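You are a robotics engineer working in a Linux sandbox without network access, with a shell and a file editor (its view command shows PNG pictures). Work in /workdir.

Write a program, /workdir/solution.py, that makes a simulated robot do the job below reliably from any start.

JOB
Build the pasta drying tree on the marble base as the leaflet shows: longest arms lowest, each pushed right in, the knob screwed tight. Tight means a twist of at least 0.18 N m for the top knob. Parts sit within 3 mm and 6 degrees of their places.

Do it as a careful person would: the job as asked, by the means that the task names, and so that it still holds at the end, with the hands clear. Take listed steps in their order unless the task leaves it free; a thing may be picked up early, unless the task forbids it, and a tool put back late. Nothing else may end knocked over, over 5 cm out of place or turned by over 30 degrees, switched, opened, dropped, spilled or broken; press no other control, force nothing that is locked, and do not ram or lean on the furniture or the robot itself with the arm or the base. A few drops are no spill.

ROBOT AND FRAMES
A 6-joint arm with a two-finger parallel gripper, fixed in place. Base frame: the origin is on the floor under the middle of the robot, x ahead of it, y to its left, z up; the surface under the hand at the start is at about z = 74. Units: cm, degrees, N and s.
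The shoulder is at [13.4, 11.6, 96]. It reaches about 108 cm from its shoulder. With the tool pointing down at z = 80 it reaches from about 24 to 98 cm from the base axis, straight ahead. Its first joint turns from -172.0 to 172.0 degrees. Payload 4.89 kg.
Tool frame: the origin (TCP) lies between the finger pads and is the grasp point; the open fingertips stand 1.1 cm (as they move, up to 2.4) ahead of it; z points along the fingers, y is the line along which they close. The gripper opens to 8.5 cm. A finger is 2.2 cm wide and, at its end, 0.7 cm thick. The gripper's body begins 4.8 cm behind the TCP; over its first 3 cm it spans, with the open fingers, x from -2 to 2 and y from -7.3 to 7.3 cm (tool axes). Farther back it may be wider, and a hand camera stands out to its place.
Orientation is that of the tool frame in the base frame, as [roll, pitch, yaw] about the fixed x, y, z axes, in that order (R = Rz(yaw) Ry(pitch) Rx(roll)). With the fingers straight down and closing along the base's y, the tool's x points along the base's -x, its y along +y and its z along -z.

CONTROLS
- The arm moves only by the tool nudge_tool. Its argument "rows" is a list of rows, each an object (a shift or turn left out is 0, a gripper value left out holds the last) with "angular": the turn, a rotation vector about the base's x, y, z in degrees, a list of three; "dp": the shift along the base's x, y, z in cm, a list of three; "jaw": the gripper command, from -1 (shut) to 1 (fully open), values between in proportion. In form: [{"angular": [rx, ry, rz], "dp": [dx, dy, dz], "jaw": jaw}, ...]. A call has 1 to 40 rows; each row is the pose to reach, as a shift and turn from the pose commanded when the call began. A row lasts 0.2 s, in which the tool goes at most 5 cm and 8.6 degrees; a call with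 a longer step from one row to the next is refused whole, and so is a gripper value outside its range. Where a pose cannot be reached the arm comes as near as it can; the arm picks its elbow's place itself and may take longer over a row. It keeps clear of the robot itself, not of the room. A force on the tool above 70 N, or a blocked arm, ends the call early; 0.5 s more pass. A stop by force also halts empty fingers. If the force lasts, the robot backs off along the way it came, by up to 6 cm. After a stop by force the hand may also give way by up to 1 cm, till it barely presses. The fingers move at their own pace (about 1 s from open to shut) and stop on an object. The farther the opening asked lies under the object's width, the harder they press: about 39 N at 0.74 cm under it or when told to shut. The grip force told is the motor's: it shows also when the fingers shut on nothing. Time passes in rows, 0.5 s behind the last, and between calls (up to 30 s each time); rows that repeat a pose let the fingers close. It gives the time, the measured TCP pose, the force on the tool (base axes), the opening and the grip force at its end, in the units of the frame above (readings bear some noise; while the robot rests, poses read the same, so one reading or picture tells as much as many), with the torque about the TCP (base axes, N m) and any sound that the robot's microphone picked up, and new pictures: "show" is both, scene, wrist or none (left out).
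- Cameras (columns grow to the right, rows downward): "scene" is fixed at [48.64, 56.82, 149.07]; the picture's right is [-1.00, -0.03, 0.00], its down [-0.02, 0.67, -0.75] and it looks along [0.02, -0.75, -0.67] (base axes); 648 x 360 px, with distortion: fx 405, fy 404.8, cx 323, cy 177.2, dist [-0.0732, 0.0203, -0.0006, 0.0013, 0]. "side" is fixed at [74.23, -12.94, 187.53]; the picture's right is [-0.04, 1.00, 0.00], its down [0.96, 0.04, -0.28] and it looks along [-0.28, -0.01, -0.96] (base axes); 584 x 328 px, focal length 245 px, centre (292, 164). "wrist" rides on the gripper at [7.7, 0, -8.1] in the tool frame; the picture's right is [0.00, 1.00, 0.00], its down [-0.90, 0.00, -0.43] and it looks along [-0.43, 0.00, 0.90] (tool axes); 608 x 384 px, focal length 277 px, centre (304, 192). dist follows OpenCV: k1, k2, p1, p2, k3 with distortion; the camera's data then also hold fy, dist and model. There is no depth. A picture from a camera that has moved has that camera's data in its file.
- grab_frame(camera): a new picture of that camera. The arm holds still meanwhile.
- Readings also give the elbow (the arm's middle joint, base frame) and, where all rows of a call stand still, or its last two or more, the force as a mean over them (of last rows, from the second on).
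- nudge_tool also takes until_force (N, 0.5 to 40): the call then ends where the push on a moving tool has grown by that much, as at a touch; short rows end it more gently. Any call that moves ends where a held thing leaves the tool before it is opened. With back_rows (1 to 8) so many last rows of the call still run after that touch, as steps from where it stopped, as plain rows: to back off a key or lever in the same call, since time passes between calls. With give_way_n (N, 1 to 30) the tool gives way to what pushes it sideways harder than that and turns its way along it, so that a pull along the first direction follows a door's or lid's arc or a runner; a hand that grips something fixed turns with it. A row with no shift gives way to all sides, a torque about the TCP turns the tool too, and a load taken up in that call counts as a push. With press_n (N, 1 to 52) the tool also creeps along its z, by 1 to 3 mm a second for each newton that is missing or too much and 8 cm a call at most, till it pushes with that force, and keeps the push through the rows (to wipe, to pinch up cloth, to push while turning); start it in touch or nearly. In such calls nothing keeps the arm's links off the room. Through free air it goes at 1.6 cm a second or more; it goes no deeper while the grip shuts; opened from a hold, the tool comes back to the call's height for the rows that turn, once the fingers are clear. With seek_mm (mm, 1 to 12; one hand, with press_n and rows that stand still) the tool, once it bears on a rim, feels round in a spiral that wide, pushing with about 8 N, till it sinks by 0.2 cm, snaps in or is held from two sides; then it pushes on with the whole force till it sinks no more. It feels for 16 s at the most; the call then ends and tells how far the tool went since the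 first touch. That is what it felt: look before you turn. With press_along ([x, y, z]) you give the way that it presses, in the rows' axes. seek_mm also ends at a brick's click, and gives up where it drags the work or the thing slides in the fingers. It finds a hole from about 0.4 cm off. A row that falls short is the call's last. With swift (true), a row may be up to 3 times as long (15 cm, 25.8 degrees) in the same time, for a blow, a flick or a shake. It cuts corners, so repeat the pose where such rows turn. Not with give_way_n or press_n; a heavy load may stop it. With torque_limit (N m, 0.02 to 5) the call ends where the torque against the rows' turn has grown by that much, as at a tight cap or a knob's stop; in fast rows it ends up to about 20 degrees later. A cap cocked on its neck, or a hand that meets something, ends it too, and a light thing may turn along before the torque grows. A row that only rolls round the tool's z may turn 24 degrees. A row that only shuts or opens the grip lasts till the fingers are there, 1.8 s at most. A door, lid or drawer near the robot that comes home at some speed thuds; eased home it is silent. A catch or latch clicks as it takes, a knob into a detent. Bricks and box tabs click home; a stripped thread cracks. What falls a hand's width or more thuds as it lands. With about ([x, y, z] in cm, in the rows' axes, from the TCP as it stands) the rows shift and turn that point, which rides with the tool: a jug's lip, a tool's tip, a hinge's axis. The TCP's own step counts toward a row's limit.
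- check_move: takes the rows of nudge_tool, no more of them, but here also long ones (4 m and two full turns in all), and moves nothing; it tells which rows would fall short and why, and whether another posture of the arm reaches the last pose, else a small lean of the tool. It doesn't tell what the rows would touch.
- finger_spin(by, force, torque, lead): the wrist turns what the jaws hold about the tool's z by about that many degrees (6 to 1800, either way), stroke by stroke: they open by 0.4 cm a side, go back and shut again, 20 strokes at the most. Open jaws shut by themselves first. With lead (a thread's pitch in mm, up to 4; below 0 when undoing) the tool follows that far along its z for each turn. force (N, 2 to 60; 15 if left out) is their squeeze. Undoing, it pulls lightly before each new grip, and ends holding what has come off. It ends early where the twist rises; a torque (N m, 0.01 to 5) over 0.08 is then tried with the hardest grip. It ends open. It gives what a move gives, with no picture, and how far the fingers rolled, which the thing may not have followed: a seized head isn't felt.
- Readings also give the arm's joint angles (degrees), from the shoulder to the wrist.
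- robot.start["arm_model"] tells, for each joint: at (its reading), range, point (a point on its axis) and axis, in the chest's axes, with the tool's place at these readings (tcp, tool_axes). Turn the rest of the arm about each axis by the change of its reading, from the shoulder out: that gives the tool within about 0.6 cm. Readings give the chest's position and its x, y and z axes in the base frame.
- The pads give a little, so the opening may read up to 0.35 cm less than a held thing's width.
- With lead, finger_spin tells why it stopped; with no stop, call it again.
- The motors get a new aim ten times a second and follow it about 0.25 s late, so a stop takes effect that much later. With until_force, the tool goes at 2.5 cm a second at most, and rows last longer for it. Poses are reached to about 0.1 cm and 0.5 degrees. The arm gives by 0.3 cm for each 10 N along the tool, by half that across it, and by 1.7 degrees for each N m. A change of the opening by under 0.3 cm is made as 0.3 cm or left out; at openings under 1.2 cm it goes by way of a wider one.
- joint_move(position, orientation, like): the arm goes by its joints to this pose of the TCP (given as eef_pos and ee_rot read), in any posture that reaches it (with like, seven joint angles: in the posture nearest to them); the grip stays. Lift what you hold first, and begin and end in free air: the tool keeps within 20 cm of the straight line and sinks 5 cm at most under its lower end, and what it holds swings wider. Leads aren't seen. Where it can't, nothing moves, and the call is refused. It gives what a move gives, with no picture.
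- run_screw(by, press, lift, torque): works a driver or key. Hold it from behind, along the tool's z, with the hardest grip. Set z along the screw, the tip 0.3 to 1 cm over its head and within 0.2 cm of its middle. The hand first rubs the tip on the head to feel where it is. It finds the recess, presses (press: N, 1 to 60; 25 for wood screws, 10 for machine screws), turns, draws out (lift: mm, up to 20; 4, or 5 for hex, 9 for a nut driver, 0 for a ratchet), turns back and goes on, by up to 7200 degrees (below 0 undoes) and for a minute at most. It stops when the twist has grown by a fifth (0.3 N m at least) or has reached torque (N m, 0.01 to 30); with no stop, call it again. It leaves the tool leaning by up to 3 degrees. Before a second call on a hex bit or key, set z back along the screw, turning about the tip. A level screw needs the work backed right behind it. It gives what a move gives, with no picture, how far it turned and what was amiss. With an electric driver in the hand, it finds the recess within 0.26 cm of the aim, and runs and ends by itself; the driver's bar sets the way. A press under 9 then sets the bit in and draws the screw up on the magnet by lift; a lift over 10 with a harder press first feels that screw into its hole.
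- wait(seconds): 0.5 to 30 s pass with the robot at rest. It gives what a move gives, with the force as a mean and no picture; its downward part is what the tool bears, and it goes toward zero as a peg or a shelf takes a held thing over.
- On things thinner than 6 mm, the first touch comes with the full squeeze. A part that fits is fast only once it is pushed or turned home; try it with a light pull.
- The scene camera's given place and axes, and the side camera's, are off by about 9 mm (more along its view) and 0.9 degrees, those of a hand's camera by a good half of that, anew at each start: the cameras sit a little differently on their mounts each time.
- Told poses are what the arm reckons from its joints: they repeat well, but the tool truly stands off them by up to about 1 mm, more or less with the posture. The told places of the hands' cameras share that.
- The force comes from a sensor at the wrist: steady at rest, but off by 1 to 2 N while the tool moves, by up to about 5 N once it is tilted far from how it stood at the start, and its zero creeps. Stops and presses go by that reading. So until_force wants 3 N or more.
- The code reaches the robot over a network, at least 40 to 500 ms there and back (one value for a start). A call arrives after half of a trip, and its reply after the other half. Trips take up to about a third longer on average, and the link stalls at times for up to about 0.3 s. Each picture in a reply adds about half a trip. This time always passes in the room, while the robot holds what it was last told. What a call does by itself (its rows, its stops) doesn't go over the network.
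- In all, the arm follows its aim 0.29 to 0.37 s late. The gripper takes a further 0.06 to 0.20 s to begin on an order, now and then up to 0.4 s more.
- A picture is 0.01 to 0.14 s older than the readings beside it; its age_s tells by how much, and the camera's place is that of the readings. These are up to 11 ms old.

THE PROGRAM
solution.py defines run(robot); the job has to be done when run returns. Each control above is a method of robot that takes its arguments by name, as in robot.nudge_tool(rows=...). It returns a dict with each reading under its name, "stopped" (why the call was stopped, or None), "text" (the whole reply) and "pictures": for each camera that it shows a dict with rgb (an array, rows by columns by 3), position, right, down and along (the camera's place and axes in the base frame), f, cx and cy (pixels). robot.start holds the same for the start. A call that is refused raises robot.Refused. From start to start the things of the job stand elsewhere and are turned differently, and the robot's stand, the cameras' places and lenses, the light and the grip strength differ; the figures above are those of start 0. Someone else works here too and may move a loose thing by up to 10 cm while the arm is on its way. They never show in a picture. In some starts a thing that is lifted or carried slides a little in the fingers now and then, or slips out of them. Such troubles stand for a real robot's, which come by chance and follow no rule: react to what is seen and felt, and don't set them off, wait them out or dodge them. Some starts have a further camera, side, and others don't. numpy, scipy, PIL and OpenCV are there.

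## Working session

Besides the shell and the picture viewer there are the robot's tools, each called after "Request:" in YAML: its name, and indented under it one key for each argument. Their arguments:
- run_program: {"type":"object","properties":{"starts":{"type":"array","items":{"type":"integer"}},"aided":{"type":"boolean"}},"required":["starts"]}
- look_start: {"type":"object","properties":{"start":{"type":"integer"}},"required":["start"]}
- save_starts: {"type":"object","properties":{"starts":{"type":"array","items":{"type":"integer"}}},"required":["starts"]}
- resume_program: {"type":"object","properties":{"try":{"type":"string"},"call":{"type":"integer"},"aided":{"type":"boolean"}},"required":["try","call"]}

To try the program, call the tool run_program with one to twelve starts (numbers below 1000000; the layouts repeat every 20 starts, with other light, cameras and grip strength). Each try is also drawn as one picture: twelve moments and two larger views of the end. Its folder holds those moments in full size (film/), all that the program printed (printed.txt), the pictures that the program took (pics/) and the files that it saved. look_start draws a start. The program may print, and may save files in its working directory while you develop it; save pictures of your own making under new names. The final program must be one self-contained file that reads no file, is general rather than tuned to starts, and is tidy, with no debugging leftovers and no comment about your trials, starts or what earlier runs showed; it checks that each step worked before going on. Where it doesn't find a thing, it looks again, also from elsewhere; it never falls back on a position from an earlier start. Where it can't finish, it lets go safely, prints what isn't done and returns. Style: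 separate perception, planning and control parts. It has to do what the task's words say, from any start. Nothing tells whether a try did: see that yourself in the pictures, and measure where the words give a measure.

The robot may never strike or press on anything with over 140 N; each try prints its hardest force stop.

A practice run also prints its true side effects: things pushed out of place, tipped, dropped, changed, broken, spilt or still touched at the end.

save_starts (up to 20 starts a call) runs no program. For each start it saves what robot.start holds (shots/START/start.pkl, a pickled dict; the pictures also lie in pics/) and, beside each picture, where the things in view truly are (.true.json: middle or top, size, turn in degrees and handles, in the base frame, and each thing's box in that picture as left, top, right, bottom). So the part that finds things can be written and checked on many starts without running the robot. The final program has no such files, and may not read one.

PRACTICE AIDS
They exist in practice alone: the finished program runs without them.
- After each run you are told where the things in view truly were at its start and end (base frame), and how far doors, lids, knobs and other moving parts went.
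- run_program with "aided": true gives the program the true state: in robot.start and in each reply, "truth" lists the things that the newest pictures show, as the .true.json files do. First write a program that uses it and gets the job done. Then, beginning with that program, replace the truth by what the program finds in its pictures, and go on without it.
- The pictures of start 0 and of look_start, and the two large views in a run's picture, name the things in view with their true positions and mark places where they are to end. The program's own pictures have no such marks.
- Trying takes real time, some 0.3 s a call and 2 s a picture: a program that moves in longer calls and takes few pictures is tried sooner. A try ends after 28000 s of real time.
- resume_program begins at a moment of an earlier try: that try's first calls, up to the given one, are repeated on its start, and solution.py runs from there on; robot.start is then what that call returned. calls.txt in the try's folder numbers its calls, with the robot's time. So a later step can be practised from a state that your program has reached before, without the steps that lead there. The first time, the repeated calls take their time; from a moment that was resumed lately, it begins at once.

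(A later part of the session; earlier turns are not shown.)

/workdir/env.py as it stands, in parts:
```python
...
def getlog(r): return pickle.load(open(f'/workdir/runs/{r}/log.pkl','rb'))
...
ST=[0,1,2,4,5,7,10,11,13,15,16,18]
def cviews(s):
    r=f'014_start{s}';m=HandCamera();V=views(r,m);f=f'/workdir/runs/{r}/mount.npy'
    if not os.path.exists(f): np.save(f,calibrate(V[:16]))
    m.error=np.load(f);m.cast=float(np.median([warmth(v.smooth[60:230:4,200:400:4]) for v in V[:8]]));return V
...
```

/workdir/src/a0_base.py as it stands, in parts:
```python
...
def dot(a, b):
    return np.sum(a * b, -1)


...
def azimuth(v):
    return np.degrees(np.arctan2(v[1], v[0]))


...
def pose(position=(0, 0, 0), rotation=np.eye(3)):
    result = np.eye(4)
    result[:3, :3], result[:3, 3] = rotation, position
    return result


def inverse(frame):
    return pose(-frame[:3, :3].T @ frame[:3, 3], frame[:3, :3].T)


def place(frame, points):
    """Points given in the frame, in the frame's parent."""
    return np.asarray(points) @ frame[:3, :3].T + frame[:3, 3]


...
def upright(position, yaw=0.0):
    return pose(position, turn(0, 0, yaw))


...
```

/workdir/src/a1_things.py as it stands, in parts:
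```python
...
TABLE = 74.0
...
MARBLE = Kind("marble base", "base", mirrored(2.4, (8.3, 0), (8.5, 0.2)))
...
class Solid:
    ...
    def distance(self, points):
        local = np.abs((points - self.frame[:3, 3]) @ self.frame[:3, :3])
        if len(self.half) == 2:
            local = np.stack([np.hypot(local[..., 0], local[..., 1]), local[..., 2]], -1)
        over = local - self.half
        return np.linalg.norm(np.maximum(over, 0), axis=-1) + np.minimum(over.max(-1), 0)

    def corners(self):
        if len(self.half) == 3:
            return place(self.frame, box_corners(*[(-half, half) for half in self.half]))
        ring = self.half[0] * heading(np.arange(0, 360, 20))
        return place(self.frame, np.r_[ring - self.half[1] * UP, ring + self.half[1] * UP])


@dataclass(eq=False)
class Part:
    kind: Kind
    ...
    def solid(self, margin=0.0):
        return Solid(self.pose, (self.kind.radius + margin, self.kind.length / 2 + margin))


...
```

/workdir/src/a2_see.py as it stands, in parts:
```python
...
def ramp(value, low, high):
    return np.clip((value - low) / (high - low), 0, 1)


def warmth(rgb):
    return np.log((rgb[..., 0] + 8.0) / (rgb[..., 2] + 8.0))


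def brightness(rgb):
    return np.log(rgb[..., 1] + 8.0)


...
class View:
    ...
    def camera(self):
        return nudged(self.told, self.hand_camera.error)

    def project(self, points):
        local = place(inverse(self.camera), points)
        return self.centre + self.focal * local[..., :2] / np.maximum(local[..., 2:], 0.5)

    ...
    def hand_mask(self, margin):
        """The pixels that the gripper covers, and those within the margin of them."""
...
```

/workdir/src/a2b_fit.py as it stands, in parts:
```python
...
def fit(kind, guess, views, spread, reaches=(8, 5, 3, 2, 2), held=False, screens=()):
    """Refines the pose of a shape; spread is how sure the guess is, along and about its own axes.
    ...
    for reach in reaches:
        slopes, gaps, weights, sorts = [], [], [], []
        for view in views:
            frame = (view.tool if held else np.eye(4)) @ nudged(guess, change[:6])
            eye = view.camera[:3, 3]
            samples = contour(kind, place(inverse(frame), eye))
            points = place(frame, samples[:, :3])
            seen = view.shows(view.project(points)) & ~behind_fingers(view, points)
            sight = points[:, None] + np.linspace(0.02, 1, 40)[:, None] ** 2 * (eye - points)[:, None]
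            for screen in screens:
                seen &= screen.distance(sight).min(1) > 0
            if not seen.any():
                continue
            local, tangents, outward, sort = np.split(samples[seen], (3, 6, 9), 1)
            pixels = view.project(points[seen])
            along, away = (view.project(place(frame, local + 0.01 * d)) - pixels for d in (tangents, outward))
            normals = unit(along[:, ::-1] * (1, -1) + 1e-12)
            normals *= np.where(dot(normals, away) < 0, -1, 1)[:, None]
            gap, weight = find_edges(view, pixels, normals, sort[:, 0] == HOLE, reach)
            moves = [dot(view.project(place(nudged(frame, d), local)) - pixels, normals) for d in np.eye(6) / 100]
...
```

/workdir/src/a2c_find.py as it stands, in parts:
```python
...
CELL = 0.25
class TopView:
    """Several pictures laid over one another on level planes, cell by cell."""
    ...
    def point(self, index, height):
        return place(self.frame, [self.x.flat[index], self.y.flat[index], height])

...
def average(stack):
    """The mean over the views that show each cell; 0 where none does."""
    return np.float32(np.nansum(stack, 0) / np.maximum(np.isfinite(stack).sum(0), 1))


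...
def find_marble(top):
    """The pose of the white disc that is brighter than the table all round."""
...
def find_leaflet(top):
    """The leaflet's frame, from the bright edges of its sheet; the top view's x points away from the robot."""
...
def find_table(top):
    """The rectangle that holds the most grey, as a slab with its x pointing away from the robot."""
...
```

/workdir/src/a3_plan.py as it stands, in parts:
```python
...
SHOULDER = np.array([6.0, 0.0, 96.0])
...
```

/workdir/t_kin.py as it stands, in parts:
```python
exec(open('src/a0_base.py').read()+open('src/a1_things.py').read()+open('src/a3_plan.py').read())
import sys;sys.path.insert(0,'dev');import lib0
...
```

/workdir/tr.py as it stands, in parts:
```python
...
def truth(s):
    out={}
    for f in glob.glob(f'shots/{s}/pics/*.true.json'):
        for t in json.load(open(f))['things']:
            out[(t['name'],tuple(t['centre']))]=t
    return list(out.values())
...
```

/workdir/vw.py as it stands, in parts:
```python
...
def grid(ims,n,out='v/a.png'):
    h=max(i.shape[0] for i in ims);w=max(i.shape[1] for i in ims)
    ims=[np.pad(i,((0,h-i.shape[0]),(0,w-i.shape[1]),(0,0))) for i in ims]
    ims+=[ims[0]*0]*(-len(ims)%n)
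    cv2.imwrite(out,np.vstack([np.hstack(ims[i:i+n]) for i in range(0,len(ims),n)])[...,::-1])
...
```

```bash
cd /workdir && cat src/a2c_find.py src/a3_plan.py
```

```text
# ---- Finding things in a survey ----

CELL = 0.25


class TopView:
    """Several pictures laid over one another on level planes, cell by cell."""

    def __init__(self, views, frame, half_sizes, screens=()):
        self.views, self.frame = views, frame
        self.x, self.y = np.meshgrid(*[np.arange(-half, half, CELL) for half in half_sizes])
        self.maps = []
        for view in views:
            hidden = np.uint8(view.hand_mask(14))
            for screen in screens:
                corners = screen.corners()
                if place(inverse(view.camera), corners)[:, 2].max() > 0:
                    cv2.fillConvexPoly(hidden, cv2.convexHull(np.int32(view.project(corners))), 1)
            warm, bright = warmth(view.smooth) - view.hand_camera.cast, brightness(view.smooth)
            grey = (warm > -0.1) & (warm < 0.3) & (hidden == 0)
            grey[:, :120] = grey[:, -120:] = False
            bright -= np.percentile(bright[grey], 30) if grey.any() else 0
            red = np.log((view.smooth[..., 0] + 8) / (view.smooth[..., 1] + 8)) - view.hand_camera.cast / 2
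            maps = np.float32(np.dstack([woodness(view.smooth, view.hand_camera.cast), bright, warm, red]))
            maps[hidden > 0] = np.nan
            self.maps.append(maps)

    def layer(self, height):
        """Woodness, brightness, warmth and redness at this height above the table: each as views x cells."""
        cells = place(self.frame, np.dstack([self.x, self.y, np.full_like(self.x, height)]))
        return np.moveaxis([cv2.remap(maps, np.float32(view.project(cells)), None, cv2.INTER_LINEAR,
                                      borderValue=(np.nan,) * 4) for view, maps in zip(self.views, self.maps)], -1, 0)

    def wood(self, height):
        """Where every picture that shows the cell shows wood."""
        return np.nan_to_num(np.fmin.reduce(self.layer(height)[0]))

    def point(self, index, height):
        return place(self.frame, [self.x.flat[index], self.y.flat[index], height])

    def pick(self, image, local):
        """The image's values at points in this view's own frame."""
        column, row = (np.clip(np.rint((local[..., i] - axis.flat[0]) / CELL).astype(int), 0, image.shape[1 - i] - 1)
                       for i, axis in enumerate((self.x, self.y)))
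        return image[row, column]

    def within(self, solid, margin):
        """The cells that lie within the margin of a solid, at the height of its middle."""
        height = solid.frame[2, 3] - self.frame[2, 3]
        return solid.distance(place(self.frame, np.dstack([self.x, self.y, np.full_like(self.x, height)]))) < margin


def average(stack):
    """The mean over the views that show each cell; 0 where none does."""
    return np.float32(np.nansum(stack, 0) / np.maximum(np.isfinite(stack).sum(0), 1))


def ring_mean(image, inner, outer):
    reach = np.arange(-int(outer / CELL), int(outer / CELL) + 1) * CELL
    radius = np.hypot(reach, reach[:, None])
    kernel = np.float32((radius >= inner) & (radius <= outer))
    return cv2.filter2D(np.float32(image), -1, kernel / kernel.sum())


def find_marble(top):
    """The pose of the white disc that is brighter than the table all round."""
    _, bright, warm, _ = map(average, top.layer(MARBLE.length))
    white = cv2.GaussianBlur(np.minimum(bright, 0.7), (0, 0), 1.5)
    steps = [np.minimum(np.roll(white, inner, (0, 1)) - np.roll(white, outer, (0, 1)), 0.3)
             for out in heading(np.arange(0, 360, 15))[:, :2] / CELL
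             for inner, outer in [np.rint([out * (MARBLE.radius - 0.8), out * (MARBLE.radius + 1.5)]).astype(int)]]
    score = np.mean(steps, 0) - ring_mean(np.abs(warm), 0, MARBLE.radius - 1)
    return upright(top.point(score.argmax(), MARBLE.length / 2)) if score.max() > 0.1 else None


def find_leaflet(top):
    """The leaflet's frame, from the bright edges of its sheet; the top view's x points away from the robot."""
    heights = (0.0, 4.0, 9.0, 14.0)
    layers = [cv2.GaussianBlur(average(top.layer(height)[1]), (0, 0), 1.0) for height in heights]
    half = LEAFLET_WIDTH / 2
    edge = [(0, (0, y), (1, 0)) for y in np.linspace(2 - half, half - 2, 12)]
    edge += [(level, (height * LEAFLET_DEPTH / LEAFLET_HEIGHT, side * half), (0, -side))
             for level, height in enumerate(heights) for side in (1, -1) if level]

    def score(places, reach):
        ahead, left = heading(places[:, 2])[:, :2], heading(places[:, 2] + 90)[:, :2]
        total = 0
        for level, (x, y), (dx, dy) in edge:
            inside, outside = (top.pick(layers[level], places[:, :2] + (x + d * dx) * ahead + (y + d * dy) * left)
                               for d in (reach, -reach))
            total += np.clip(inside - outside, -0.3, 0.3)
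        return total / len(edge)

    places = box_corners(top.x[0, ::5], top.y[::5, 0], np.arange(-60, 61, 3))
    best = places[score(places, 1.3).argmax()]
    places = best + box_corners(*[np.arange(-2, 2.1, 0.25)] * 2, np.arange(-4, 4.1, 0.5))
    scores = score(places, 0.5)
    x, y, yaw = places[scores.argmax()]
    return top.frame @ upright((x, y, 0), yaw) if scores.max() > 0.12 else None


def find_table(top):
    """The rectangle that holds the most grey, as a slab with its x pointing away from the robot."""
    _, bright, warm, _ = top.layer(0.0)
    grey = (np.abs(warm - 0.1) < 0.2) & (np.abs(bright + 0.07) < 0.53)
    votes = average(np.where(np.isnan(warm), np.nan, 2.0 * grey - 1))
    reach = np.arange(-90, 90, 0.5)

    def best_run(values):
        sums = np.r_[0, np.cumsum(values)]
        end = np.argmax(sums - np.minimum.accumulate(sums))
        return slice(np.argmin(sums[:end + 1]), end)

    found = []
    for yaw in np.arange(-45.0, 45.0):
        turned = top.pick(np.pad(votes[1:-1, 1:-1], 1, constant_values=-1),
                          reach[:, None, None] * heading(yaw) + reach[:, None] * heading(yaw + 90))
        deep = slice(140, 220)
        for _ in range(3):
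            wide = best_run(turned[deep].sum(0))
            deep = best_run(turned[:, wide].sum(1))
        found.append((turned[deep, wide].sum(), yaw, reach[deep], reach[wide]))
    _, yaw, x, y = max(found, key=lambda each: each[0])
    frame = top.frame @ upright((0, 0, 0), yaw) @ pose((x.mean(), y.mean(), -2))
    return Solid(frame, (np.ptp(x) / 2, np.ptp(y) / 2, 2.0))


def find_standing(top, kinds):
    """Upright sleeves, hubs and knobs of these kinds, one for each time that a kind is listed."""
    parts, free = [], np.ones(top.x.shape, bool)
    low = top.wood(1.0)
    for kind in sorted(set(kinds), key=lambda each: (-each.radius - each.length, each.name)):
        height = 2.6 if kind is KNOB else kind.length
        wood, red = top.wood(height), average(top.layer(height)[3])
        score = np.minimum(ring_mean(wood, 0.8, kind.radius - 0.25), ring_mean(low, 0, kind.radius - 0.3) + 0.2)
        score -= ring_mean(wood, kind.radius + 0.3, kind.radius + 1.0)
        score -= ramp(ring_mean(red, 0.8, kind.radius - 0.4), *((0.24, 0.18) if kind.dark else (0.22, 0.28)))
        for _ in range(kinds.count(kind)):
            index = np.argmax(score * free)
            if score.flat[index] * free.flat[index] > 0.4:
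                parts.append(Part(kind, upright(top.point(index, kind.length / 2))))
                free &= ~top.within(parts[-1].solid(), 1.5)
    return parts


def find_arms(top, height):
    """Level arms with their axes at this height, as (score, part) with the best first."""
    wood, bright, warm, _ = top.layer(height)
    pale, bright = np.nan_to_num(np.fmin.reduce(wood)) * ramp(average(warm), 0.72, 0.6), average(bright)
    rows, columns = np.indices(bright.shape, np.float32)
    found = []
    for yaw in np.arange(0, 180, 2.0):
        along, across = heading(yaw)[:2] / CELL, heading(yaw + 90)[:2] / CELL
        flanks = [cv2.remap(bright, np.float32(columns + side * across[0]), np.float32(rows + side * across[1]),
                            cv2.INTER_LINEAR) for side in (-0.9, 0.9)]
        ridge = np.float32(pale * ramp(bright - np.maximum(*flanks), 0.0, 0.25) - 0.45)
        for kind in (LONG_ARM, MEDIUM_ARM, SHORT_ARM):
            kernel = np.zeros((81, 81), np.float32)
            steps = np.arange(-kind.length / 2 - 1.4, kind.length / 2 + 1.5, 0.1)
            cells = np.rint(40 + steps[:, None] * along).astype(int)
            np.add.at(kernel, (cells[:, 1], cells[:, 0]), np.where(np.abs(steps) < kind.length / 2, 0.1, -0.1))
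            score = cv2.filter2D(ridge, -1, kernel) / (0.55 * kind.length + 1.26)
            for index in np.flatnonzero((score > 0.5) & (score == cv2.dilate(score, np.ones((5, 5))))):
                frame = lying(top.point(index, height), yaw + azimuth(top.frame[:3, 0]))
                found.append((score.flat[index], Part(kind, frame)))
    return found


def find_racks(top, parts):
    """Low boxes over the wide patches of wood that are no parts."""
    wood = top.wood(0.5) > 0.5
    for part in parts:
        if part.kind.family != "arm":
            wood &= ~top.within(part.solid(), 0.7)
    wood = cv2.morphologyEx(np.uint8(wood), cv2.MORPH_CLOSE, np.ones((3, 3)))
    wood = cv2.morphologyEx(wood, cv2.MORPH_OPEN, cv2.getStructuringElement(cv2.MORPH_ELLIPSE, (17, 17)))
    racks = []
    for outline in cv2.findContours(wood, cv2.RETR_EXTERNAL, cv2.CHAIN_APPROX_NONE)[0]:
        (x, y), (length, width), yaw = cv2.minAreaRect(outline)
        frame = top.frame @ upright((top.x.flat[0] + x * CELL, top.y.flat[0] + y * CELL, 0), yaw)
        racks.append(Solid(frame, (length * CELL / 2 + 0.3, width * CELL / 2 + 0.3, RACK_HEIGHT)))
    return racks


def find_parts(top, kinds):
    """The parts of these kinds that stand on the table or lie on it or in a rack."""
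    parts = find_standing(top, [kind for kind in kinds if kind.family != "arm"])
    for _, arm in sorted(find_arms(top, RACK_HEIGHT), key=lambda each: -each[0]):
        line = place(arm.pose, np.linspace(-0.5, 0.5, 20)[:, None] * arm.kind.length * UP)
        if (all(np.mean(part.solid().distance(line) < 0.6) < 0.25 for part in parts)
                and sum(part.kind is arm.kind for part in parts) < kinds.count(arm.kind)):
            parts.append(arm)
    return parts

# ======================================================================================
# Planning: kinematics, clearances, routes and grasps.
# ======================================================================================

SHOULDER = np.array([6.0, 0.0, 96.0])
UPPER_ARM, FOREARM, SIDE_STEP, WRIST_STEP, HAND_LENGTH = 42.5, 39.2, 13.4, 10.0, 24.21
# Narrower than the joints' own ranges where the arm would stretch out or meet itself.
JOINT_LOW = np.array([-165.0, -60.0, 8.0, -62.0, 18.0, -171.0])
JOINT_HIGH = np.array([165.0, 108.0, 152.0, 265.0, 142.0, 171.0])


def forward(joints):
    """For rows of six joint angles: the tool poses, and the corners of the arm from shoulder to wrist."""
    _, lift, bend, pitch, swing, roll = np.radians(joints).T[..., None]
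    out = heading(joints[:, 0])
    side = np.cross(UP, out)
    elbow = SHOULDER + UPPER_ARM * (np.sin(lift) * out + np.cos(lift) * UP)
    forearm_end = elbow + FOREARM * (np.sin(lift + bend) * out + np.cos(lift + bend) * UP)
    slope = lift + bend - pitch
    ahead = np.cos(slope) * out - np.sin(slope) * UP
    wrist = forearm_end + SIDE_STEP * side + WRIST_STEP * ahead
    z = np.cross(side, ahead) * np.sin(swing) + side * np.cos(swing)
    x = -ahead * np.cos(roll) - np.cross(z, ahead) * np.sin(roll)
    poses = np.tile(np.eye(4), (len(joints), 1, 1))
    poses[:, :3] = np.stack([x, np.cross(z, x), z, wrist + HAND_LENGTH * z], -1)
    corners = [SHOULDER + SIDE_STEP * side, elbow + SIDE_STEP * side, elbow, forearm_end,
               forearm_end + SIDE_STEP * side, wrist]
    return poses, np.stack(corners, 1)


def joints_for(poses):
    """Joint angles, elbow up, for each tool pose; NaN where it is too far or too near."""
    poses = np.asarray(poses)
    x, z = poses[:, :3, 0], poses[:, :3, 2]
    wrist = poses[:, :3, 3] - HAND_LENGTH * z - SHOULDER
    with np.errstate(invalid="ignore"):
        base = np.arctan2(wrist[:, 1], wrist[:, 0]) - np.arcsin(SIDE_STEP / np.hypot(*wrist[:, :2].T))
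        out = heading(np.degrees(base))
        swing = np.arccos(dot(z, np.cross(UP, out)))
        slope = np.arctan2(-dot(z, out), -z[:, 2])
        ahead = np.cos(slope)[:, None] * out - np.sin(slope)[:, None] * UP
        end = wrist - WRIST_STEP * ahead
        reach, height = dot(end, out), end[:, 2]
        bend = np.arccos((reach ** 2 + height ** 2 - UPPER_ARM ** 2 - FOREARM ** 2) / (2 * UPPER_ARM * FOREARM))
    lift = np.arctan2(reach, height) - np.arctan2(FOREARM * np.sin(bend), UPPER_ARM + FOREARM * np.cos(bend))
    roll = np.arctan2(-dot(x, np.cross(z, ahead)), -dot(x, ahead))
    return np.degrees(np.stack([base, lift, bend, lift + bend - slope, swing, roll], -1))


def joint_room(joints):
    """Degrees to the nearest joint limit; below 0 outside of them or out of reach."""
    return np.nan_to_num(np.minimum(joints - JOINT_LOW, JOINT_HIGH - joints).min(-1), nan=-99.0)


STAND = Solid(upright(SHOULDER - 30 * UP), (21.0, 24.0))
# The arm as balls: (link, share of the way along it, radius).
ARM_BALLS = np.array([(0, s, 6.5) for s in (0.4, 0.55, 0.7, 0.85)] + [(1, s, 8.0) for s in (0, 0.5, 1)]
                     + [(2, s, 5.5) for s in np.linspace(0.15, 0.87, 7)]
                     + [(3, 0, 7.0), (3, 0.5, 5.5), (3, 1, 7.0), (4, 0.5, 5.5), (4, 1, 7.0)])


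def hand_balls(opening):
    """The gripper and its camera as balls (x, y, z, radius) in the tool frame."""
    gap, tip = opening / 2, fingertip(opening)
    pad = [(0, 0), (0.75, 0), (1.25, 0.7), (1.25, 1.7), (1.25, 2.7), (1.25, 3.7), (0, 1.5)]
    knuckle = 4.4 + opening / 8
    finger = [(x, gap + y, tip - back, 0.05) for x in (-1.1, -0.37, 0.37, 1.1) for y, back in pad]
    finger += [(0, gap + 0.9, tip - 4.4, 1.6), (0, (gap + 0.9 + knuckle) / 2, (tip - 10.9) / 2, 2.1),
               (0, knuckle, -6.5, 2.3), (0, 2.2, -7.0, 2.7)]
    body = [(0, 0, -6.8, 2.5), (0, 0, -10, 4.3), (0, 0, -13.5, 4.6), (0, 0, -17, 4.8), (0, 0, -20.5, 4.8),
            (8.2, 0, -9.2, 2.0), (5.5, 0, -10, 1.8), (-4, 0, -9.7, 2.8)]
    return np.vstack([finger, np.array(finger) * (1, -1, 1, 1), body])


def segment_distance(points, start, end):
    along = (end - start)[:, None]
    share = np.clip(dot(points - start[:, None], along) / dot(along, along), 0, 1)
    return np.linalg.norm(points - start[:, None] - share[..., None] * along, axis=-1)


def clearance(joints, balls, solids):
    """For each posture the least gap that the arm, with these balls on its tool, leaves."""
    poses, corners = forward(joints)
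    hand = balls[:, :3] @ poses[:, :3, :3].transpose(0, 2, 1) + poses[:, None, :3, 3]
    link, share = ARM_BALLS[:, 0].astype(int), ARM_BALLS[:, 1:2]
    points = np.concatenate([corners[:, link] * (1 - share) + corners[:, link + 1] * share, hand], 1)
    radii = np.r_[ARM_BALLS[:, 2], balls[:, 3]]
    gaps = [(solid.distance(points) - radii).min(1) for solid in solids]
    gaps.append((STAND.distance(points[:, 14:]) - radii[14:]).min(1))
    for link, radius in ((0, 7.0), (2, 5.0)):
        gaps.append((segment_distance(hand, corners[:, link], corners[:, link + 1]) - radius - balls[:, 3]).min(1))
    return np.min(gaps, 0)


def sweep(start, end, step):
    """Postures from one to another, about step degrees apart."""
    return np.linspace(start, end, int(np.abs(end - start).max() / step) + 2)


def effort(start, end):
    return np.abs((end - start) * (2.0, 2.0, 1.5, 1.0, 1.0, 1.0)).max(-1)


def waypoints(end, balls, solids):
    """Postures in free air above and around a tool pose from which that pose can be reached."""
    joints = joints_for([end])[0]
    inward = unit((SHOULDER - end[:3, 3]) * (1, 1, 0))
    moves = [rise * UP + pull * inward - back * end[:3, 2] for rise, (pull, back)
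             in product((0, 5, 11, 18, 27, 38), ((0, 0), (0, 6), (8, 0), (18, 0), (30, 0), (-8, 0)))]
    own = clearance(joints[None], balls, solids)[0]
    found = []
    for via in joints_for([shifted(end, move) for move in moves]):
        if joint_room(via) > -3:
            gaps = clearance(sweep(joints, via, 2.0), balls, solids)
            if gaps.min() > min(own - 0.15, 1.0) and gaps[-1] > 1.5:
                found.append(via)
    return found


def route(start, goal, balls, solids):
    """The quickest clear way between two tool poses, as the postures at its corners."""
    first, last = joints_for([start, goal])
    if joint_room(last) < -3:
        raise Trouble("the pose is out of reach")
    direct = clearance(sweep(first, last, 1.5), balls, solids)
    if direct.min() > min(direct[0] - 0.15, direct[-1] - 0.15, 2.0) and effort(first, last) < 25 or direct.min() > 2:
        return [first, last]
    pairs = product(waypoints(start, balls, solids), waypoints(goal, balls, solids))
    for a, b in sorted(pairs, key=lambda ab: effort(first, ab[0]) + effort(*ab) + effort(ab[1], last)):
        if all(clearance(sweep(a, b, step), balls, solids).min() > 1.5 for step in (15.0, 2.0)):
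            return [first, a, b, last]
    raise Trouble("no clear way was found")


def viewpoints(target, distance, yaws, tilts, row=150):
    """Tool poses whose camera sees the target at this distance, in this row of its middle column."""
    sight = place(CAMERA_MOUNT, distance * unit([0, (row - 192) / 277, 1]))
    axes = [leaning(yaw, tilt) for yaw, tilt in product(yaws, tilts)]
    return np.array([pose(target - each @ sight, each) for each in axes])


def cheapest(poses, costs, balls, solids, gap=2.0):
    """The pose of least cost among those that are in reach and clear, or None."""
    joints = joints_for(poses)
    able = np.flatnonzero(joint_room(joints) > 3)
    able = able[clearance(joints[able], balls, solids) > gap] if len(able) else able
    return poses[able[np.argmin(np.asarray(costs)[able])]] if len(able) else None
```

```bash
cd /workdir && cat src/a4_control.py env.py dev/rec.py dev/e12.py fake.py vw.py tr.py
```

```text
# ======================================================================================
# Control: moves, the gripper and pictures.
# ======================================================================================

class Arm:
    """Drives the robot and keeps track of where its tool is."""

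    def __init__(self, robot):
        self.robot = robot
        self.reply = robot.start
        self.pose = self.measured()
        self.jaw = WIDEST
        self.hand_camera = HandCamera()

    def measured(self):
        return pose(self.reply["eef_pos"], Rotation.from_euler("xyz", self.reply["ee_rot"], degrees=True).as_matrix())

    @property
    def opening(self):
        return self.reply["grip_width"]

    @property
    def force(self):
        return np.array(self.reply["force"])

    def send(self, poses, **options):
        """Runs one row for each pose. Returns whether a touch ended the move."""
        while poses:
            rows = []
            for each in poses[:40]:
                swing = turn_vector(each[:3, :3] @ self.pose[:3, :3].T)
                if np.linalg.norm(swing) > 165:
                    break
                rows.append({"dp": (each - self.pose)[:3, 3].tolist(), "angular": swing.tolist(),
                             "jaw": float(np.clip(2 * self.jaw / WIDEST - 1, -1, 1))})
            self.reply = self.robot.nudge_tool(rows=rows, **options)
            self.pose, poses = poses[len(rows) - 1], poses[len(rows):]
            miss = offset(self.pose, self.measured())
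            if self.reply["stopped"] or np.linalg.norm(miss[:3]) > 1.0 or np.linalg.norm(miss[3:]) > 3.0:
                self.pose = self.measured()
                if not options:
                    raise Trouble(self.reply["stopped"] or "the arm fell short of its aim")
                return True
        return False

    def move(self, *goals, step=3.0, **options):
        """Goes straight from goal to goal, by at most step for each row."""
        poses, last = [], self.pose
        for goal in goals:
            change = offset(last, goal)
            count = int(max(np.linalg.norm(change[:3]) / step, np.linalg.norm(change[3:]) / 6.0)) + 1
            poses += [nudged(last, change * (i + 1) / count) for i in range(count)]
            last = goal
        return self.send(poses, **options)

    def follow(self, corners):
        """Goes through these postures, with a short halt at each."""
        poses = [self.pose]
        for start, end in zip(corners, corners[1:]):
            if np.abs(end - start).max() < 0.01:
                continue
            way = forward(sweep(start, end, 0.4))[0]
            for here, onward in zip(way, way[1:]):
                change = offset(poses[-1], onward)
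                if np.linalg.norm(change[:3]) > 4.8 or np.linalg.norm(change[3:]) > 8.3:
                    poses.append(here)
            poses += [way[-1]] * 2
        self.send(poses[1:])

    def set_jaws(self, opening):
        self.jaw = opening
        self.send([self.pose])

    def look(self):
        """A picture from the hand camera, once the arm has settled."""
        self.reply = self.robot.nudge_tool(rows=[{}], show="wrist")
        view = View(self.reply["pictures"]["wrist"], self.hand_camera, self.opening)
        self.pose = view.tool
        return view

import glob,pickle,time,sys,os
for f in sorted(glob.glob('/workdir/src/a*.py')): exec(compile(open(f).read(),f,'exec'))
from vw import grid,crop
from tr import truth
np.set_printoptions(precision=3,suppress=True,linewidth=170)
def getlog(r): return pickle.load(open(f'/workdir/runs/{r}/log.pkl','rb'))
def views(r,mount=None):
    mount=mount or HandCamera()
    return [View(x['pictures']['wrist'],mount,x['grip_width']) for n,k,x in getlog(r)[1:] if 'wrist' in (x.get('pictures') or {})]
ST=[0,1,2,4,5,7,10,11,13,15,16,18]
def cviews(s):
    r=f'014_start{s}';m=HandCamera();V=views(r,m);f=f'/workdir/runs/{r}/mount.npy'
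    if not os.path.exists(f): np.save(f,calibrate(V[:16]))
    m.error=np.load(f);m.cast=float(np.median([warmth(v.smooth[60:230:4,200:400:4]) for v in V[:8]]));return V
class Zoom:
    def __init__(s,v,c,w,h,k,gain=1):
        s.x,s.y,s.k=int(c[0]-w/2),int(c[1]-h/2),k
        im=cv2.getRectSubPix(v.rgb,(w,h),(s.x+(w-1)/2,s.y+(h-1)/2))
        if gain!=1: im=np.uint8(255*(im/255)**(1/gain))
        s.im=cv2.resize(im,None,fx=k,fy=k,interpolation=cv2.INTER_CUBIC)
    def xy(s,p): return np.int32(((np.array(p)-(s.x,s.y)+.5)*s.k-.5)*16)
    def dots(s,P,col=(0,255,0),r=1):
        for p in np.reshape(P,(-1,2)): cv2.circle(s.im,tuple(map(int,s.xy(p))),int(r*16),col,-1,cv2.LINE_AA,4)
    def line(s,P,col=(0,255,0),closed=False): cv2.polylines(s.im,[s.xy(P)],closed,col,1,cv2.LINE_AA,4)
    def text(s,t): cv2.putText(s.im,str(t),(3,16),0,.5,(255,0,255),1,cv2.LINE_AA)

def draw(z,v,kind,frame,held=False):
    if held: frame=v.tool@frame
    S=contour(kind,place(inverse(frame),v.camera[:3,3]));P=place(frame,S[:,:3]);h=behind_fingers(v,P)
    for k,c in enumerate(((0,255,0),(0,255,255),(255,0,0))): z.dots(v.project(P[(S[:,9]==k)&~h]),c)
def oldviews(r,s=0):
    from vw import load
    m=cviews(s)[0].hand_camera
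    return [View(p,m,p['grip_width']) for p in load(r)]

# ---------------- development harness ----------------
import pickle, time, sys
np.set_printoptions(precision=3, suppress=True, linewidth=170)
class Rec:
    def __init__(s, robot):
        s.r = robot; s.start = robot.start; s.Refused = robot.Refused; s.log = [('start', {}, robot.start)]
    def __getattr__(s, name):
        f = getattr(s.r, name)
        def call(**kw):
            try: r = f(**kw)
            except Exception as e:
                s.log.append((name, kw, {'refused': str(e)})); raise
            s.log.append((name, kw, r)); return r
        return call
    def save(s): pickle.dump(s.log, open('log.pkl', 'wb'))
def run(robot):
    robot=Rec(robot)
    try: explore(robot)
    finally: robot.save()
def explore(robot):
    arm=Arm(robot)
    unknown=[Solid(upright([0,0,0]),(300,300,0.1))]
    scene=View(robot.start['pictures']['scene'])
    sight=scene.told[:3,2];aim=scene.told[:3,3]+sight*(TABLE-scene.told[2,3])/sight[2]
    out=unit((aim-SHOULDER)*(1,1,0));side=np.cross(UP,out)
    unknown=[Solid(upright(SHOULDER*(1,1,0)+out*140+52*UP,azimuth(out)),(100,200,51))]
    arm.move(shifted(arm.pose,UP*(114-arm.pose[2,3])))
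    balls=hand_balls(WIDEST)
    tilts=np.arange(-20,56,5);yaws=np.arange(0,360,10)
    spots=[(45,-10),(45,12),(15,12),(15,-10),(-15,-10),(-15,12),(-45,12),(-45,-10)]
    if arm.pose[:3,3]@side<aim@side: spots=[(-u,v) for u,v in spots]
    for i,(u,v) in enumerate(spots):
        P=viewpoints(aim+u*side+v*out,50,yaws,tilts,150)
        cost=np.abs(np.tile(tilts,len(yaws))-17)+.15*np.abs(joints_for(P)[:,5]-(-100 if i<4 else 100))
        g=cheapest(P,cost,balls,unknown)
        if g is None: print('none',i);continue
        t=time.time();r=route(arm.pose,g,balls,unknown);print(i,len(r),time.time()-t)
        arm.follow(r);v=arm.look();print(offset(g,v.tool))
    base=np.array([t for t in robot.start['truth'] if 'base' in t['name']][0]['centre'])
    top=np.r_[base[:2],100.7];az=azimuth(-(base-SHOULDER))
    for d in (135,80,25,-30,-85,-140):
        P=viewpoints(top,10,[az+d],[-20],110)
        g=cheapest(P,[0],balls,unknown,-1.5)
        if g is None: print('none',d);continue
        arm.follow(route(arm.pose,g,balls,[Solid(upright(SHOULDER*(1,1,0)+out*140+50*UP,azimuth(out)),(100,200,51))]));v=arm.look();print(offset(g,v.tool))
    arm.move(shifted(arm.pose,UP*6))
    az+=180
    for s in (4,-4):
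        g=pose(np.r_[base[:2],107]-heading(az)*10+heading(az+90)*s,leaning(az,60))
        arm.follow(route(arm.pose,g,balls,[Solid(upright(top),(2,2)),Solid(upright(SHOULDER*(1,1,0)+out*140+50*UP,azimuth(out)),(100,200,51))]))
        g=shifted(g,-8*UP+heading(az)*4);arm.move(g);v=arm.look();print(offset(g,v.tool))
        arm.move(shifted(g,8*UP-heading(az)*4))
    arm.set_jaws(0);arm.look()
# kinematic stand-in for the robot, for dry runs of moves
import pickle,sys,numpy as np
from scipy.spatial.transform import Rotation as Ro
from tr import truth
class Fake:
    class Refused(Exception): pass
    def __init__(s,n,G):
        s.start=pickle.load(open(f'/workdir/shots/{n}/start.pkl','rb'));s.start['truth']=truth(n);s.G=G
        s.p=np.array(s.start['eef_pos']);s.R=Ro.from_euler('xyz',s.start['ee_rot'],degrees=True).as_matrix();s.t=0;s.w=8.53
    def nudge_tool(s,rows,show=None,**k):
        assert 1<=len(rows)<=40
        lp,lR=s.p,s.R
        for r in rows:
            p=s.p+r.get('dp',0);R=Ro.from_rotvec(r.get('angular',[0,0,0]),degrees=True).as_matrix()@s.R
            assert np.linalg.norm(p-lp)<5 and Ro.from_matrix(R@lR.T).magnitude()<np.radians(8.6)
            lp,lR=p,R;s.t+=.2
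        s.p,s.R=lp,lR;s.t+=.7
        C=s.G['pose'](s.p,s.R)@s.G['CAMERA_MOUNT']
        pic=dict(s.start['pictures']['wrist'],position=C[:3,3],right=C[:3,0],down=C[:3,1],along=C[:3,2])
        return dict(stopped=None,eef_pos=s.p,ee_rot=Ro.from_matrix(s.R).as_euler('xyz',degrees=True),grip_width=s.w,force=[0,0,0],pictures={'wrist':pic},time_s=s.t)
if __name__=='__main__':
    G={};exec(open('solution.py').read(),G)
    for n in range(20):
        f=Fake(n,G);G['print']=lambda *a:print(*a) if str(a[0])=='none' else None
        G['explore'](f);print(n,f.t)
import pickle,cv2,numpy as np,sys
def grid(ims,n,out='v/a.png'):
    h=max(i.shape[0] for i in ims);w=max(i.shape[1] for i in ims)
    ims=[np.pad(i,((0,h-i.shape[0]),(0,w-i.shape[1]),(0,0))) for i in ims]
    ims+=[ims[0]*0]*(-len(ims)%n)
    cv2.imwrite(out,np.vstack([np.hstack(ims[i:i+n]) for i in range(0,len(ims),n)])[...,::-1])
def crop(im,x,y,w,h,k): return cv2.resize(im[max(0,y):y+h,max(0,x):x+w],None,fx=k,fy=k,interpolation=cv2.INTER_CUBIC)
def load(r): return pickle.load(open(f'runs/{r}/shots.pkl','rb'))
import json,glob,numpy as np
def truth(s):
    out={}
    for f in glob.glob(f'shots/{s}/pics/*.true.json'):
        for t in json.load(open(f))['things']:
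            out[(t['name'],tuple(t['centre']))]=t
    return list(out.values())
if __name__=='__main__':
  for s in range(20):
    T=truth(s)
    print('--',s,len(T))
    print('; '.join(f"{t['name']} {t['centre'][0]:.0f},{t['centre'][1]:.0f} y{t['yaw']:.0f}" for t in sorted(T,key=lambda t:t['name']) if 'arm' not in t['name']))
    if s<4: print('; '.join(f"{t['name']} {t['centre']} y{t['yaw']:.0f}" for t in sorted(T,key=lambda t:t['centre'][0]) if 'arm' in t['name']))
  print({(t['name'],tuple(t['size']),tuple(t['foot_top_z'])) for s in range(20) for t in truth(s)})
```

View /workdir/start0/pics/000_scene.png

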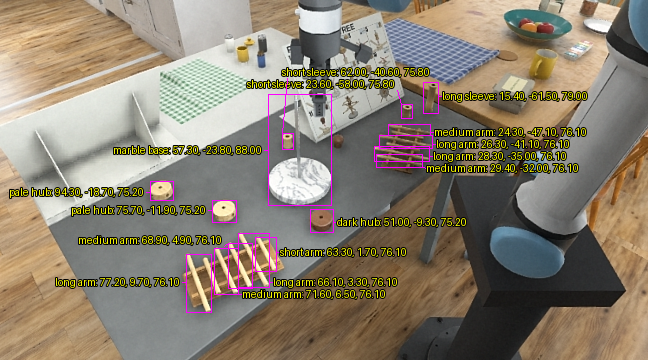

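```bash
cd /workdir && cat t.py; python - <<'E'
from env import *
V=cviews(7)
grid([v.rgb for v in V[:8]],3)
E
```

```text
from env import *
ims=[]
for s,c in ((0,[72,0,76]),(18,[78,-6,76]),(16,[78,-15,76]),(11,[80,-10,76]),(7,[30,-75,79])):
    V=cviews(s)[:8];n=0
    for v in V:
        p=v.project(np.array(c))
        if v.shows(p,-10) and n<4:
            z=Zoom(v,p,220,160,2);n+=1
            w=np.uint8(woodness(v.smooth,v.hand_camera.cast)*255);vv=lambda:0;vv.rgb=np.dstack([w,w,np.uint8(v.hand_mask(14))*255]);z2=Zoom(vv,p,220,160,1)
            ims.append(np.hstack([z.im[:,60:380],np.pad(z2.im[:,30:190],((0,160),(0,0),(0,0)))]))
    ims+=[ims[0]*0]*(4-n)
grid(ims,4)
```

View /workdir/v/a.png

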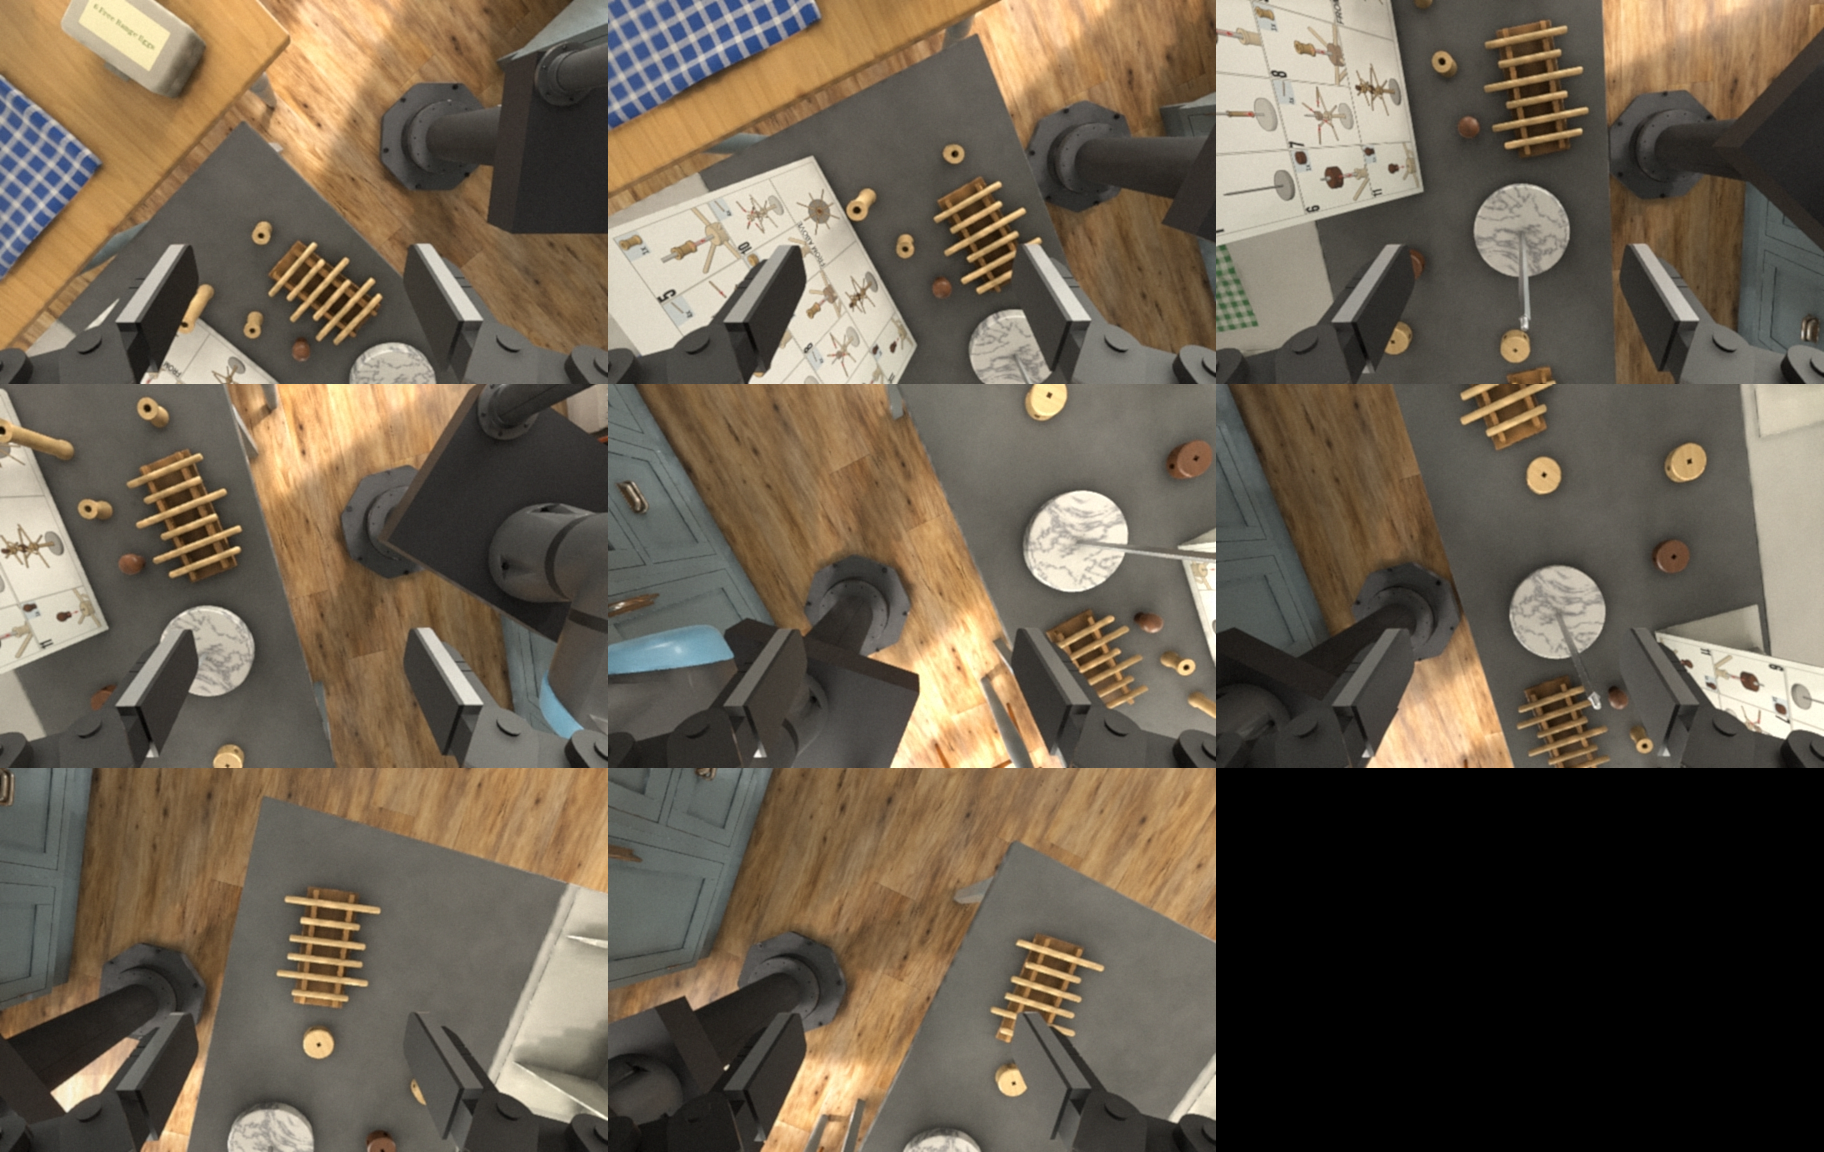

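```bash
cd /workdir && python - <<'E'
import re
s=open('src/a2c_find.py').read()
old=s[s.index('class TopView'):s.index('    def point(self')]
new='''class TopView:
    """Several pictures laid over one another on level planes, cell by cell."""

    def __init__(self, views, frame, half_sizes, screens=()):
        self.views, self.frame, self.screens = views, frame, screens
        self.x, self.y = np.meshgrid(*[np.arange(-half, half, CELL) for half in half_sizes])
        self.maps, self.layers = [], {}
        for view in views:
            hand, cast = view.hand_mask(12), view.hand_camera.cast
            warm, bright = warmth(view.smooth) - cast, brightness(view.smooth)
            grey = (warm > -0.1) & (warm < 0.3) & ~hand
            grey[:, :120] = grey[:, -120:] = False
            bright -= np.percentile(bright[grey], 30) if grey.any() else 0
            red = np.log((view.smooth[..., 0] + 8) / (view.smooth[..., 1] + 8)) - cast / 2
            ground = cv2.morphologyEx(np.where(hand, 0, bright), cv2.MORPH_OPEN, np.ones((45, 45)))
            wood = np.maximum(ramp(warm, 0.18, 0.32), ramp(bright - ground, 0.25, 0.5) * ramp(warm, 0.0, 0.12))
            maps = np.float32(np.dstack([wood, bright, warm, red]))
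            maps[hand] = np.nan
            self.maps.append(maps)

    def cells(self, height):
        return place(self.frame, np.dstack([self.x, self.y, np.full_like(self.x, height)]))

    def layer(self, height):
        """Woodness, brightness, warmth and redness at this height above the table: each as views x cells."""
        if height not in self.layers:
            cells, found = self.cells(height), []
            for view, maps in zip(self.views, self.maps):
                found.append(cv2.remap(maps, np.float32(view.project(cells)), None, cv2.INTER_LINEAR,
                                       borderValue=(np.nan,) * 4))
                for screen in self.screens:
                    found[-1][screen.hides(cells, view.camera[:3, 3])] = np.nan
            self.layers[height] = np.moveaxis(found, -1, 0)
        return self.layers[height]

    def wood(self, height):
        """Where the pictures that show the cell agree on wood."""
        wood = self.layer(height)[0]
        return np.nan_to_num(np.fmin.reduce(wood)) * 0.5 + average(wood) ** 2 * 0.5

'''
s=s.replace(old,new)
s=s.replace('''        height = solid.frame[2, 3] - self.frame[2, 3]
        return solid.distance(place(self.frame, np.dstack([self.x, self.y, np.full_like(self.x, height)]))) < margin
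''','''        return solid.distance(self.cells(solid.frame[2, 3] - self.frame[2, 3])) < margin
''')
open('src/a2c_find.py','w').write(s)
s=open('src/a1_things.py').read()
old=s[s.index('    def corners(self)'):s.index('@dataclass(eq=False)\nclass Part')]
new='''    def hides(self, points, eye):
        """Which points lie in or behind the solid, as seen from the eye."""
        start, way = place(inverse(self.frame), eye), (points - eye) @ self.frame[:3, :3] + 1e-9
        half = np.array(self.half)[[-len(self.half), 1 if len(self.half) == 3 else 0, -1]]
        one, other = (half - start) / way, (-half - start) / way
        enters, leaves = np.minimum(one, other).max(-1), np.maximum(one, other).min(-1)
        if len(self.half) == 2:
            square = dot(way[..., :2], way[..., :2])
            middle = -(way[..., :2] @ start[:2]) / square
            root = np.sqrt(np.maximum(middle ** 2 - (start[:2] @ start[:2] - half[0] ** 2) / square, 0))
            enters, leaves = np.maximum(enters, middle - root), np.minimum(leaves, middle + root)
        return np.maximum(enters, 0) < np.minimum(leaves, 1)


'''
s=s.replace(old,new)
open('src/a1_things.py','w').write(s)
s=open('src/a2b_fit.py').read()
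old=s[s.index('            sight = points[:, None] + np.linspace(0.02'):s.index('            if not seen.any()')]
s=s.replace(old,'''            for screen in screens:
                seen &= ~screen.hides(points, eye)
''')
open('src/a2b_fit.py','w').write(s)
E
cat > t.py <<'E'
from env import *
import pickle
out={}
for s in ST:
    V=cviews(s)
    sc=getlog(f'014_start{s}')[0][2]['pictures']['scene']
    aim=np.array(sc['position'])+np.array(sc['along'])*(TABLE-sc['position'][2])/sc['along'][2]
    top=TopView(V[:8],upright(aim,azimuth(aim-SHOULDER)),(50,85))
    m,l,t=find_marble(top),find_leaflet(top),find_table(top)
    out[s]=(m,l,(t.frame,t.half))
    f=fit(MARBLE,m,V[:8],(1,1,.05,.1,.1,.1))
    tb=[x for x in truth(s) if 'base' in x['name']][0]
    print(s,f.pose[:3,3]-tb['centre'],f.support,t.half,place(inverse(t.frame),f.pose[:3,3]),place(inverse(t.frame),l[:3,3]))
    P=np.array([place(inverse(t.frame),x['centre']) for x in truth(s)]);print('   ',P.min(0),P.max(0))
pickle.dump(out,open('v/scene.pkl','wb'))
E
time python t.py
```

```text
0 [ -0.005  -0.    -12.789] [0.519 0.343   nan] (np.float64(27.25), np.float64(59.75), 2.0) [-5.344  2.788  3.211] [  3.645 -34.013   2.   ]
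    [-20.035 -53.486   3.2  ] [17.287 40.575 16.   ]
1 [  0.099   0.079 -12.8  ] [0.52  0.481   nan] (np.float64(27.0), np.float64(59.75), 2.0) [-8.966  7.149  3.2  ] [  5.304 -28.489   2.   ]
    [-19.324 -53.158   3.2  ] [ 8.887 49.853 16.   ]
2 [  0.048   0.182 -12.826] [0.963 0.642   nan] (np.float64(27.0), np.float64(59.75), 2.0) [-5.435  8.237  3.174] [  2.521 -24.709   2.   ]
    [-23.08  -42.993   3.2  ] [18.559 53.297 16.   ]
4 [  0.033   0.055 -12.795] [0.75  0.484   nan] (np.float64(27.25), np.float64(59.75), 2.0) [-8.254  0.042  3.205] [  6.414 -28.305   2.   ]
    [-21.598 -50.579   3.2  ] [-5.131 48.558 16.   ]
5 [  0.017  -0.039 -12.816] [0.167 0.188   nan] (np.float64(27.0), np.float64(59.75), 2.0) [-14.543  -6.581   3.184] [  7.103 -30.294   2.   ]
    [-19.577 -46.362   3.2  ] [ 1.58  51.358 16.   ]
7 [ -0.004   0.018 -12.792] [0.25  0.134   nan] (np.float64(24.5), np.float64(59.75), 2.0) [-7.624 -2.834  3.208] [  9.145 -32.935   2.   ]
    [-12.814 -43.538   3.2  ] [19.118 45.74  16.   ]
10 [ -0.074   0.013 -12.798] [0.292 0.096   nan] (np.float64(27.0), np.float64(59.75), 2.0) [-12.149  -7.099   3.202] [  7.  -29.5   2. ]
    [-22.496 -45.525   3.2  ] [15.615 45.328 16.   ]
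11 [ -0.049  -0.039 -12.808] [0.471 0.363   nan] (np.float64(26.75), np.float64(59.75), 2.0) [-9.719  4.357  3.192] [  4.433 -26.726   2.   ]
    [-17.656 -41.651   3.2  ] [11.61  53.007 16.   ]
13 [  0.529   0.2   -12.8  ] [ 0.  0. nan] (np.float64(27.0), np.float64(59.75), 2.0) [-3.823 -4.813  3.2  ] [  7.147 -29.595   2.   ]
    [-20.241 -46.382   3.2  ] [17.098 27.994 16.   ]
15 [ -0.093   0.016 -12.808] [0.471 0.449   nan] (np.float64(27.0), np.float64(59.5), 2.0) [-4.328  8.265  3.192] [  5.904 -33.328   2.   ]
    [-22.752 -51.114   3.2  ] [ 8.922 50.709 16.   ]
16 [ -0.239  -0.47  -12.8  ] [ 0.  0. nan] (np.float64(27.0), np.float64(59.75), 2.0) [-7.651  0.761  3.2  ] [  7.499 -31.037   2.   ]
    [-21.306 -45.394   3.2  ] [12.2   43.094 16.   ]
18 [ -0.006  -0.056 -12.792] [0.176 0.104   nan] (np.float64(26.75), np.float64(59.75), 2.0) [-3.86  -2.099  3.208] [  7.192 -32.162   2.   ]
    [-19.332 -51.237   3.2  ] [12.054 47.267 16.   ]
real	0m18.784s
user	0m19.089s
sys	0m0.931s
```

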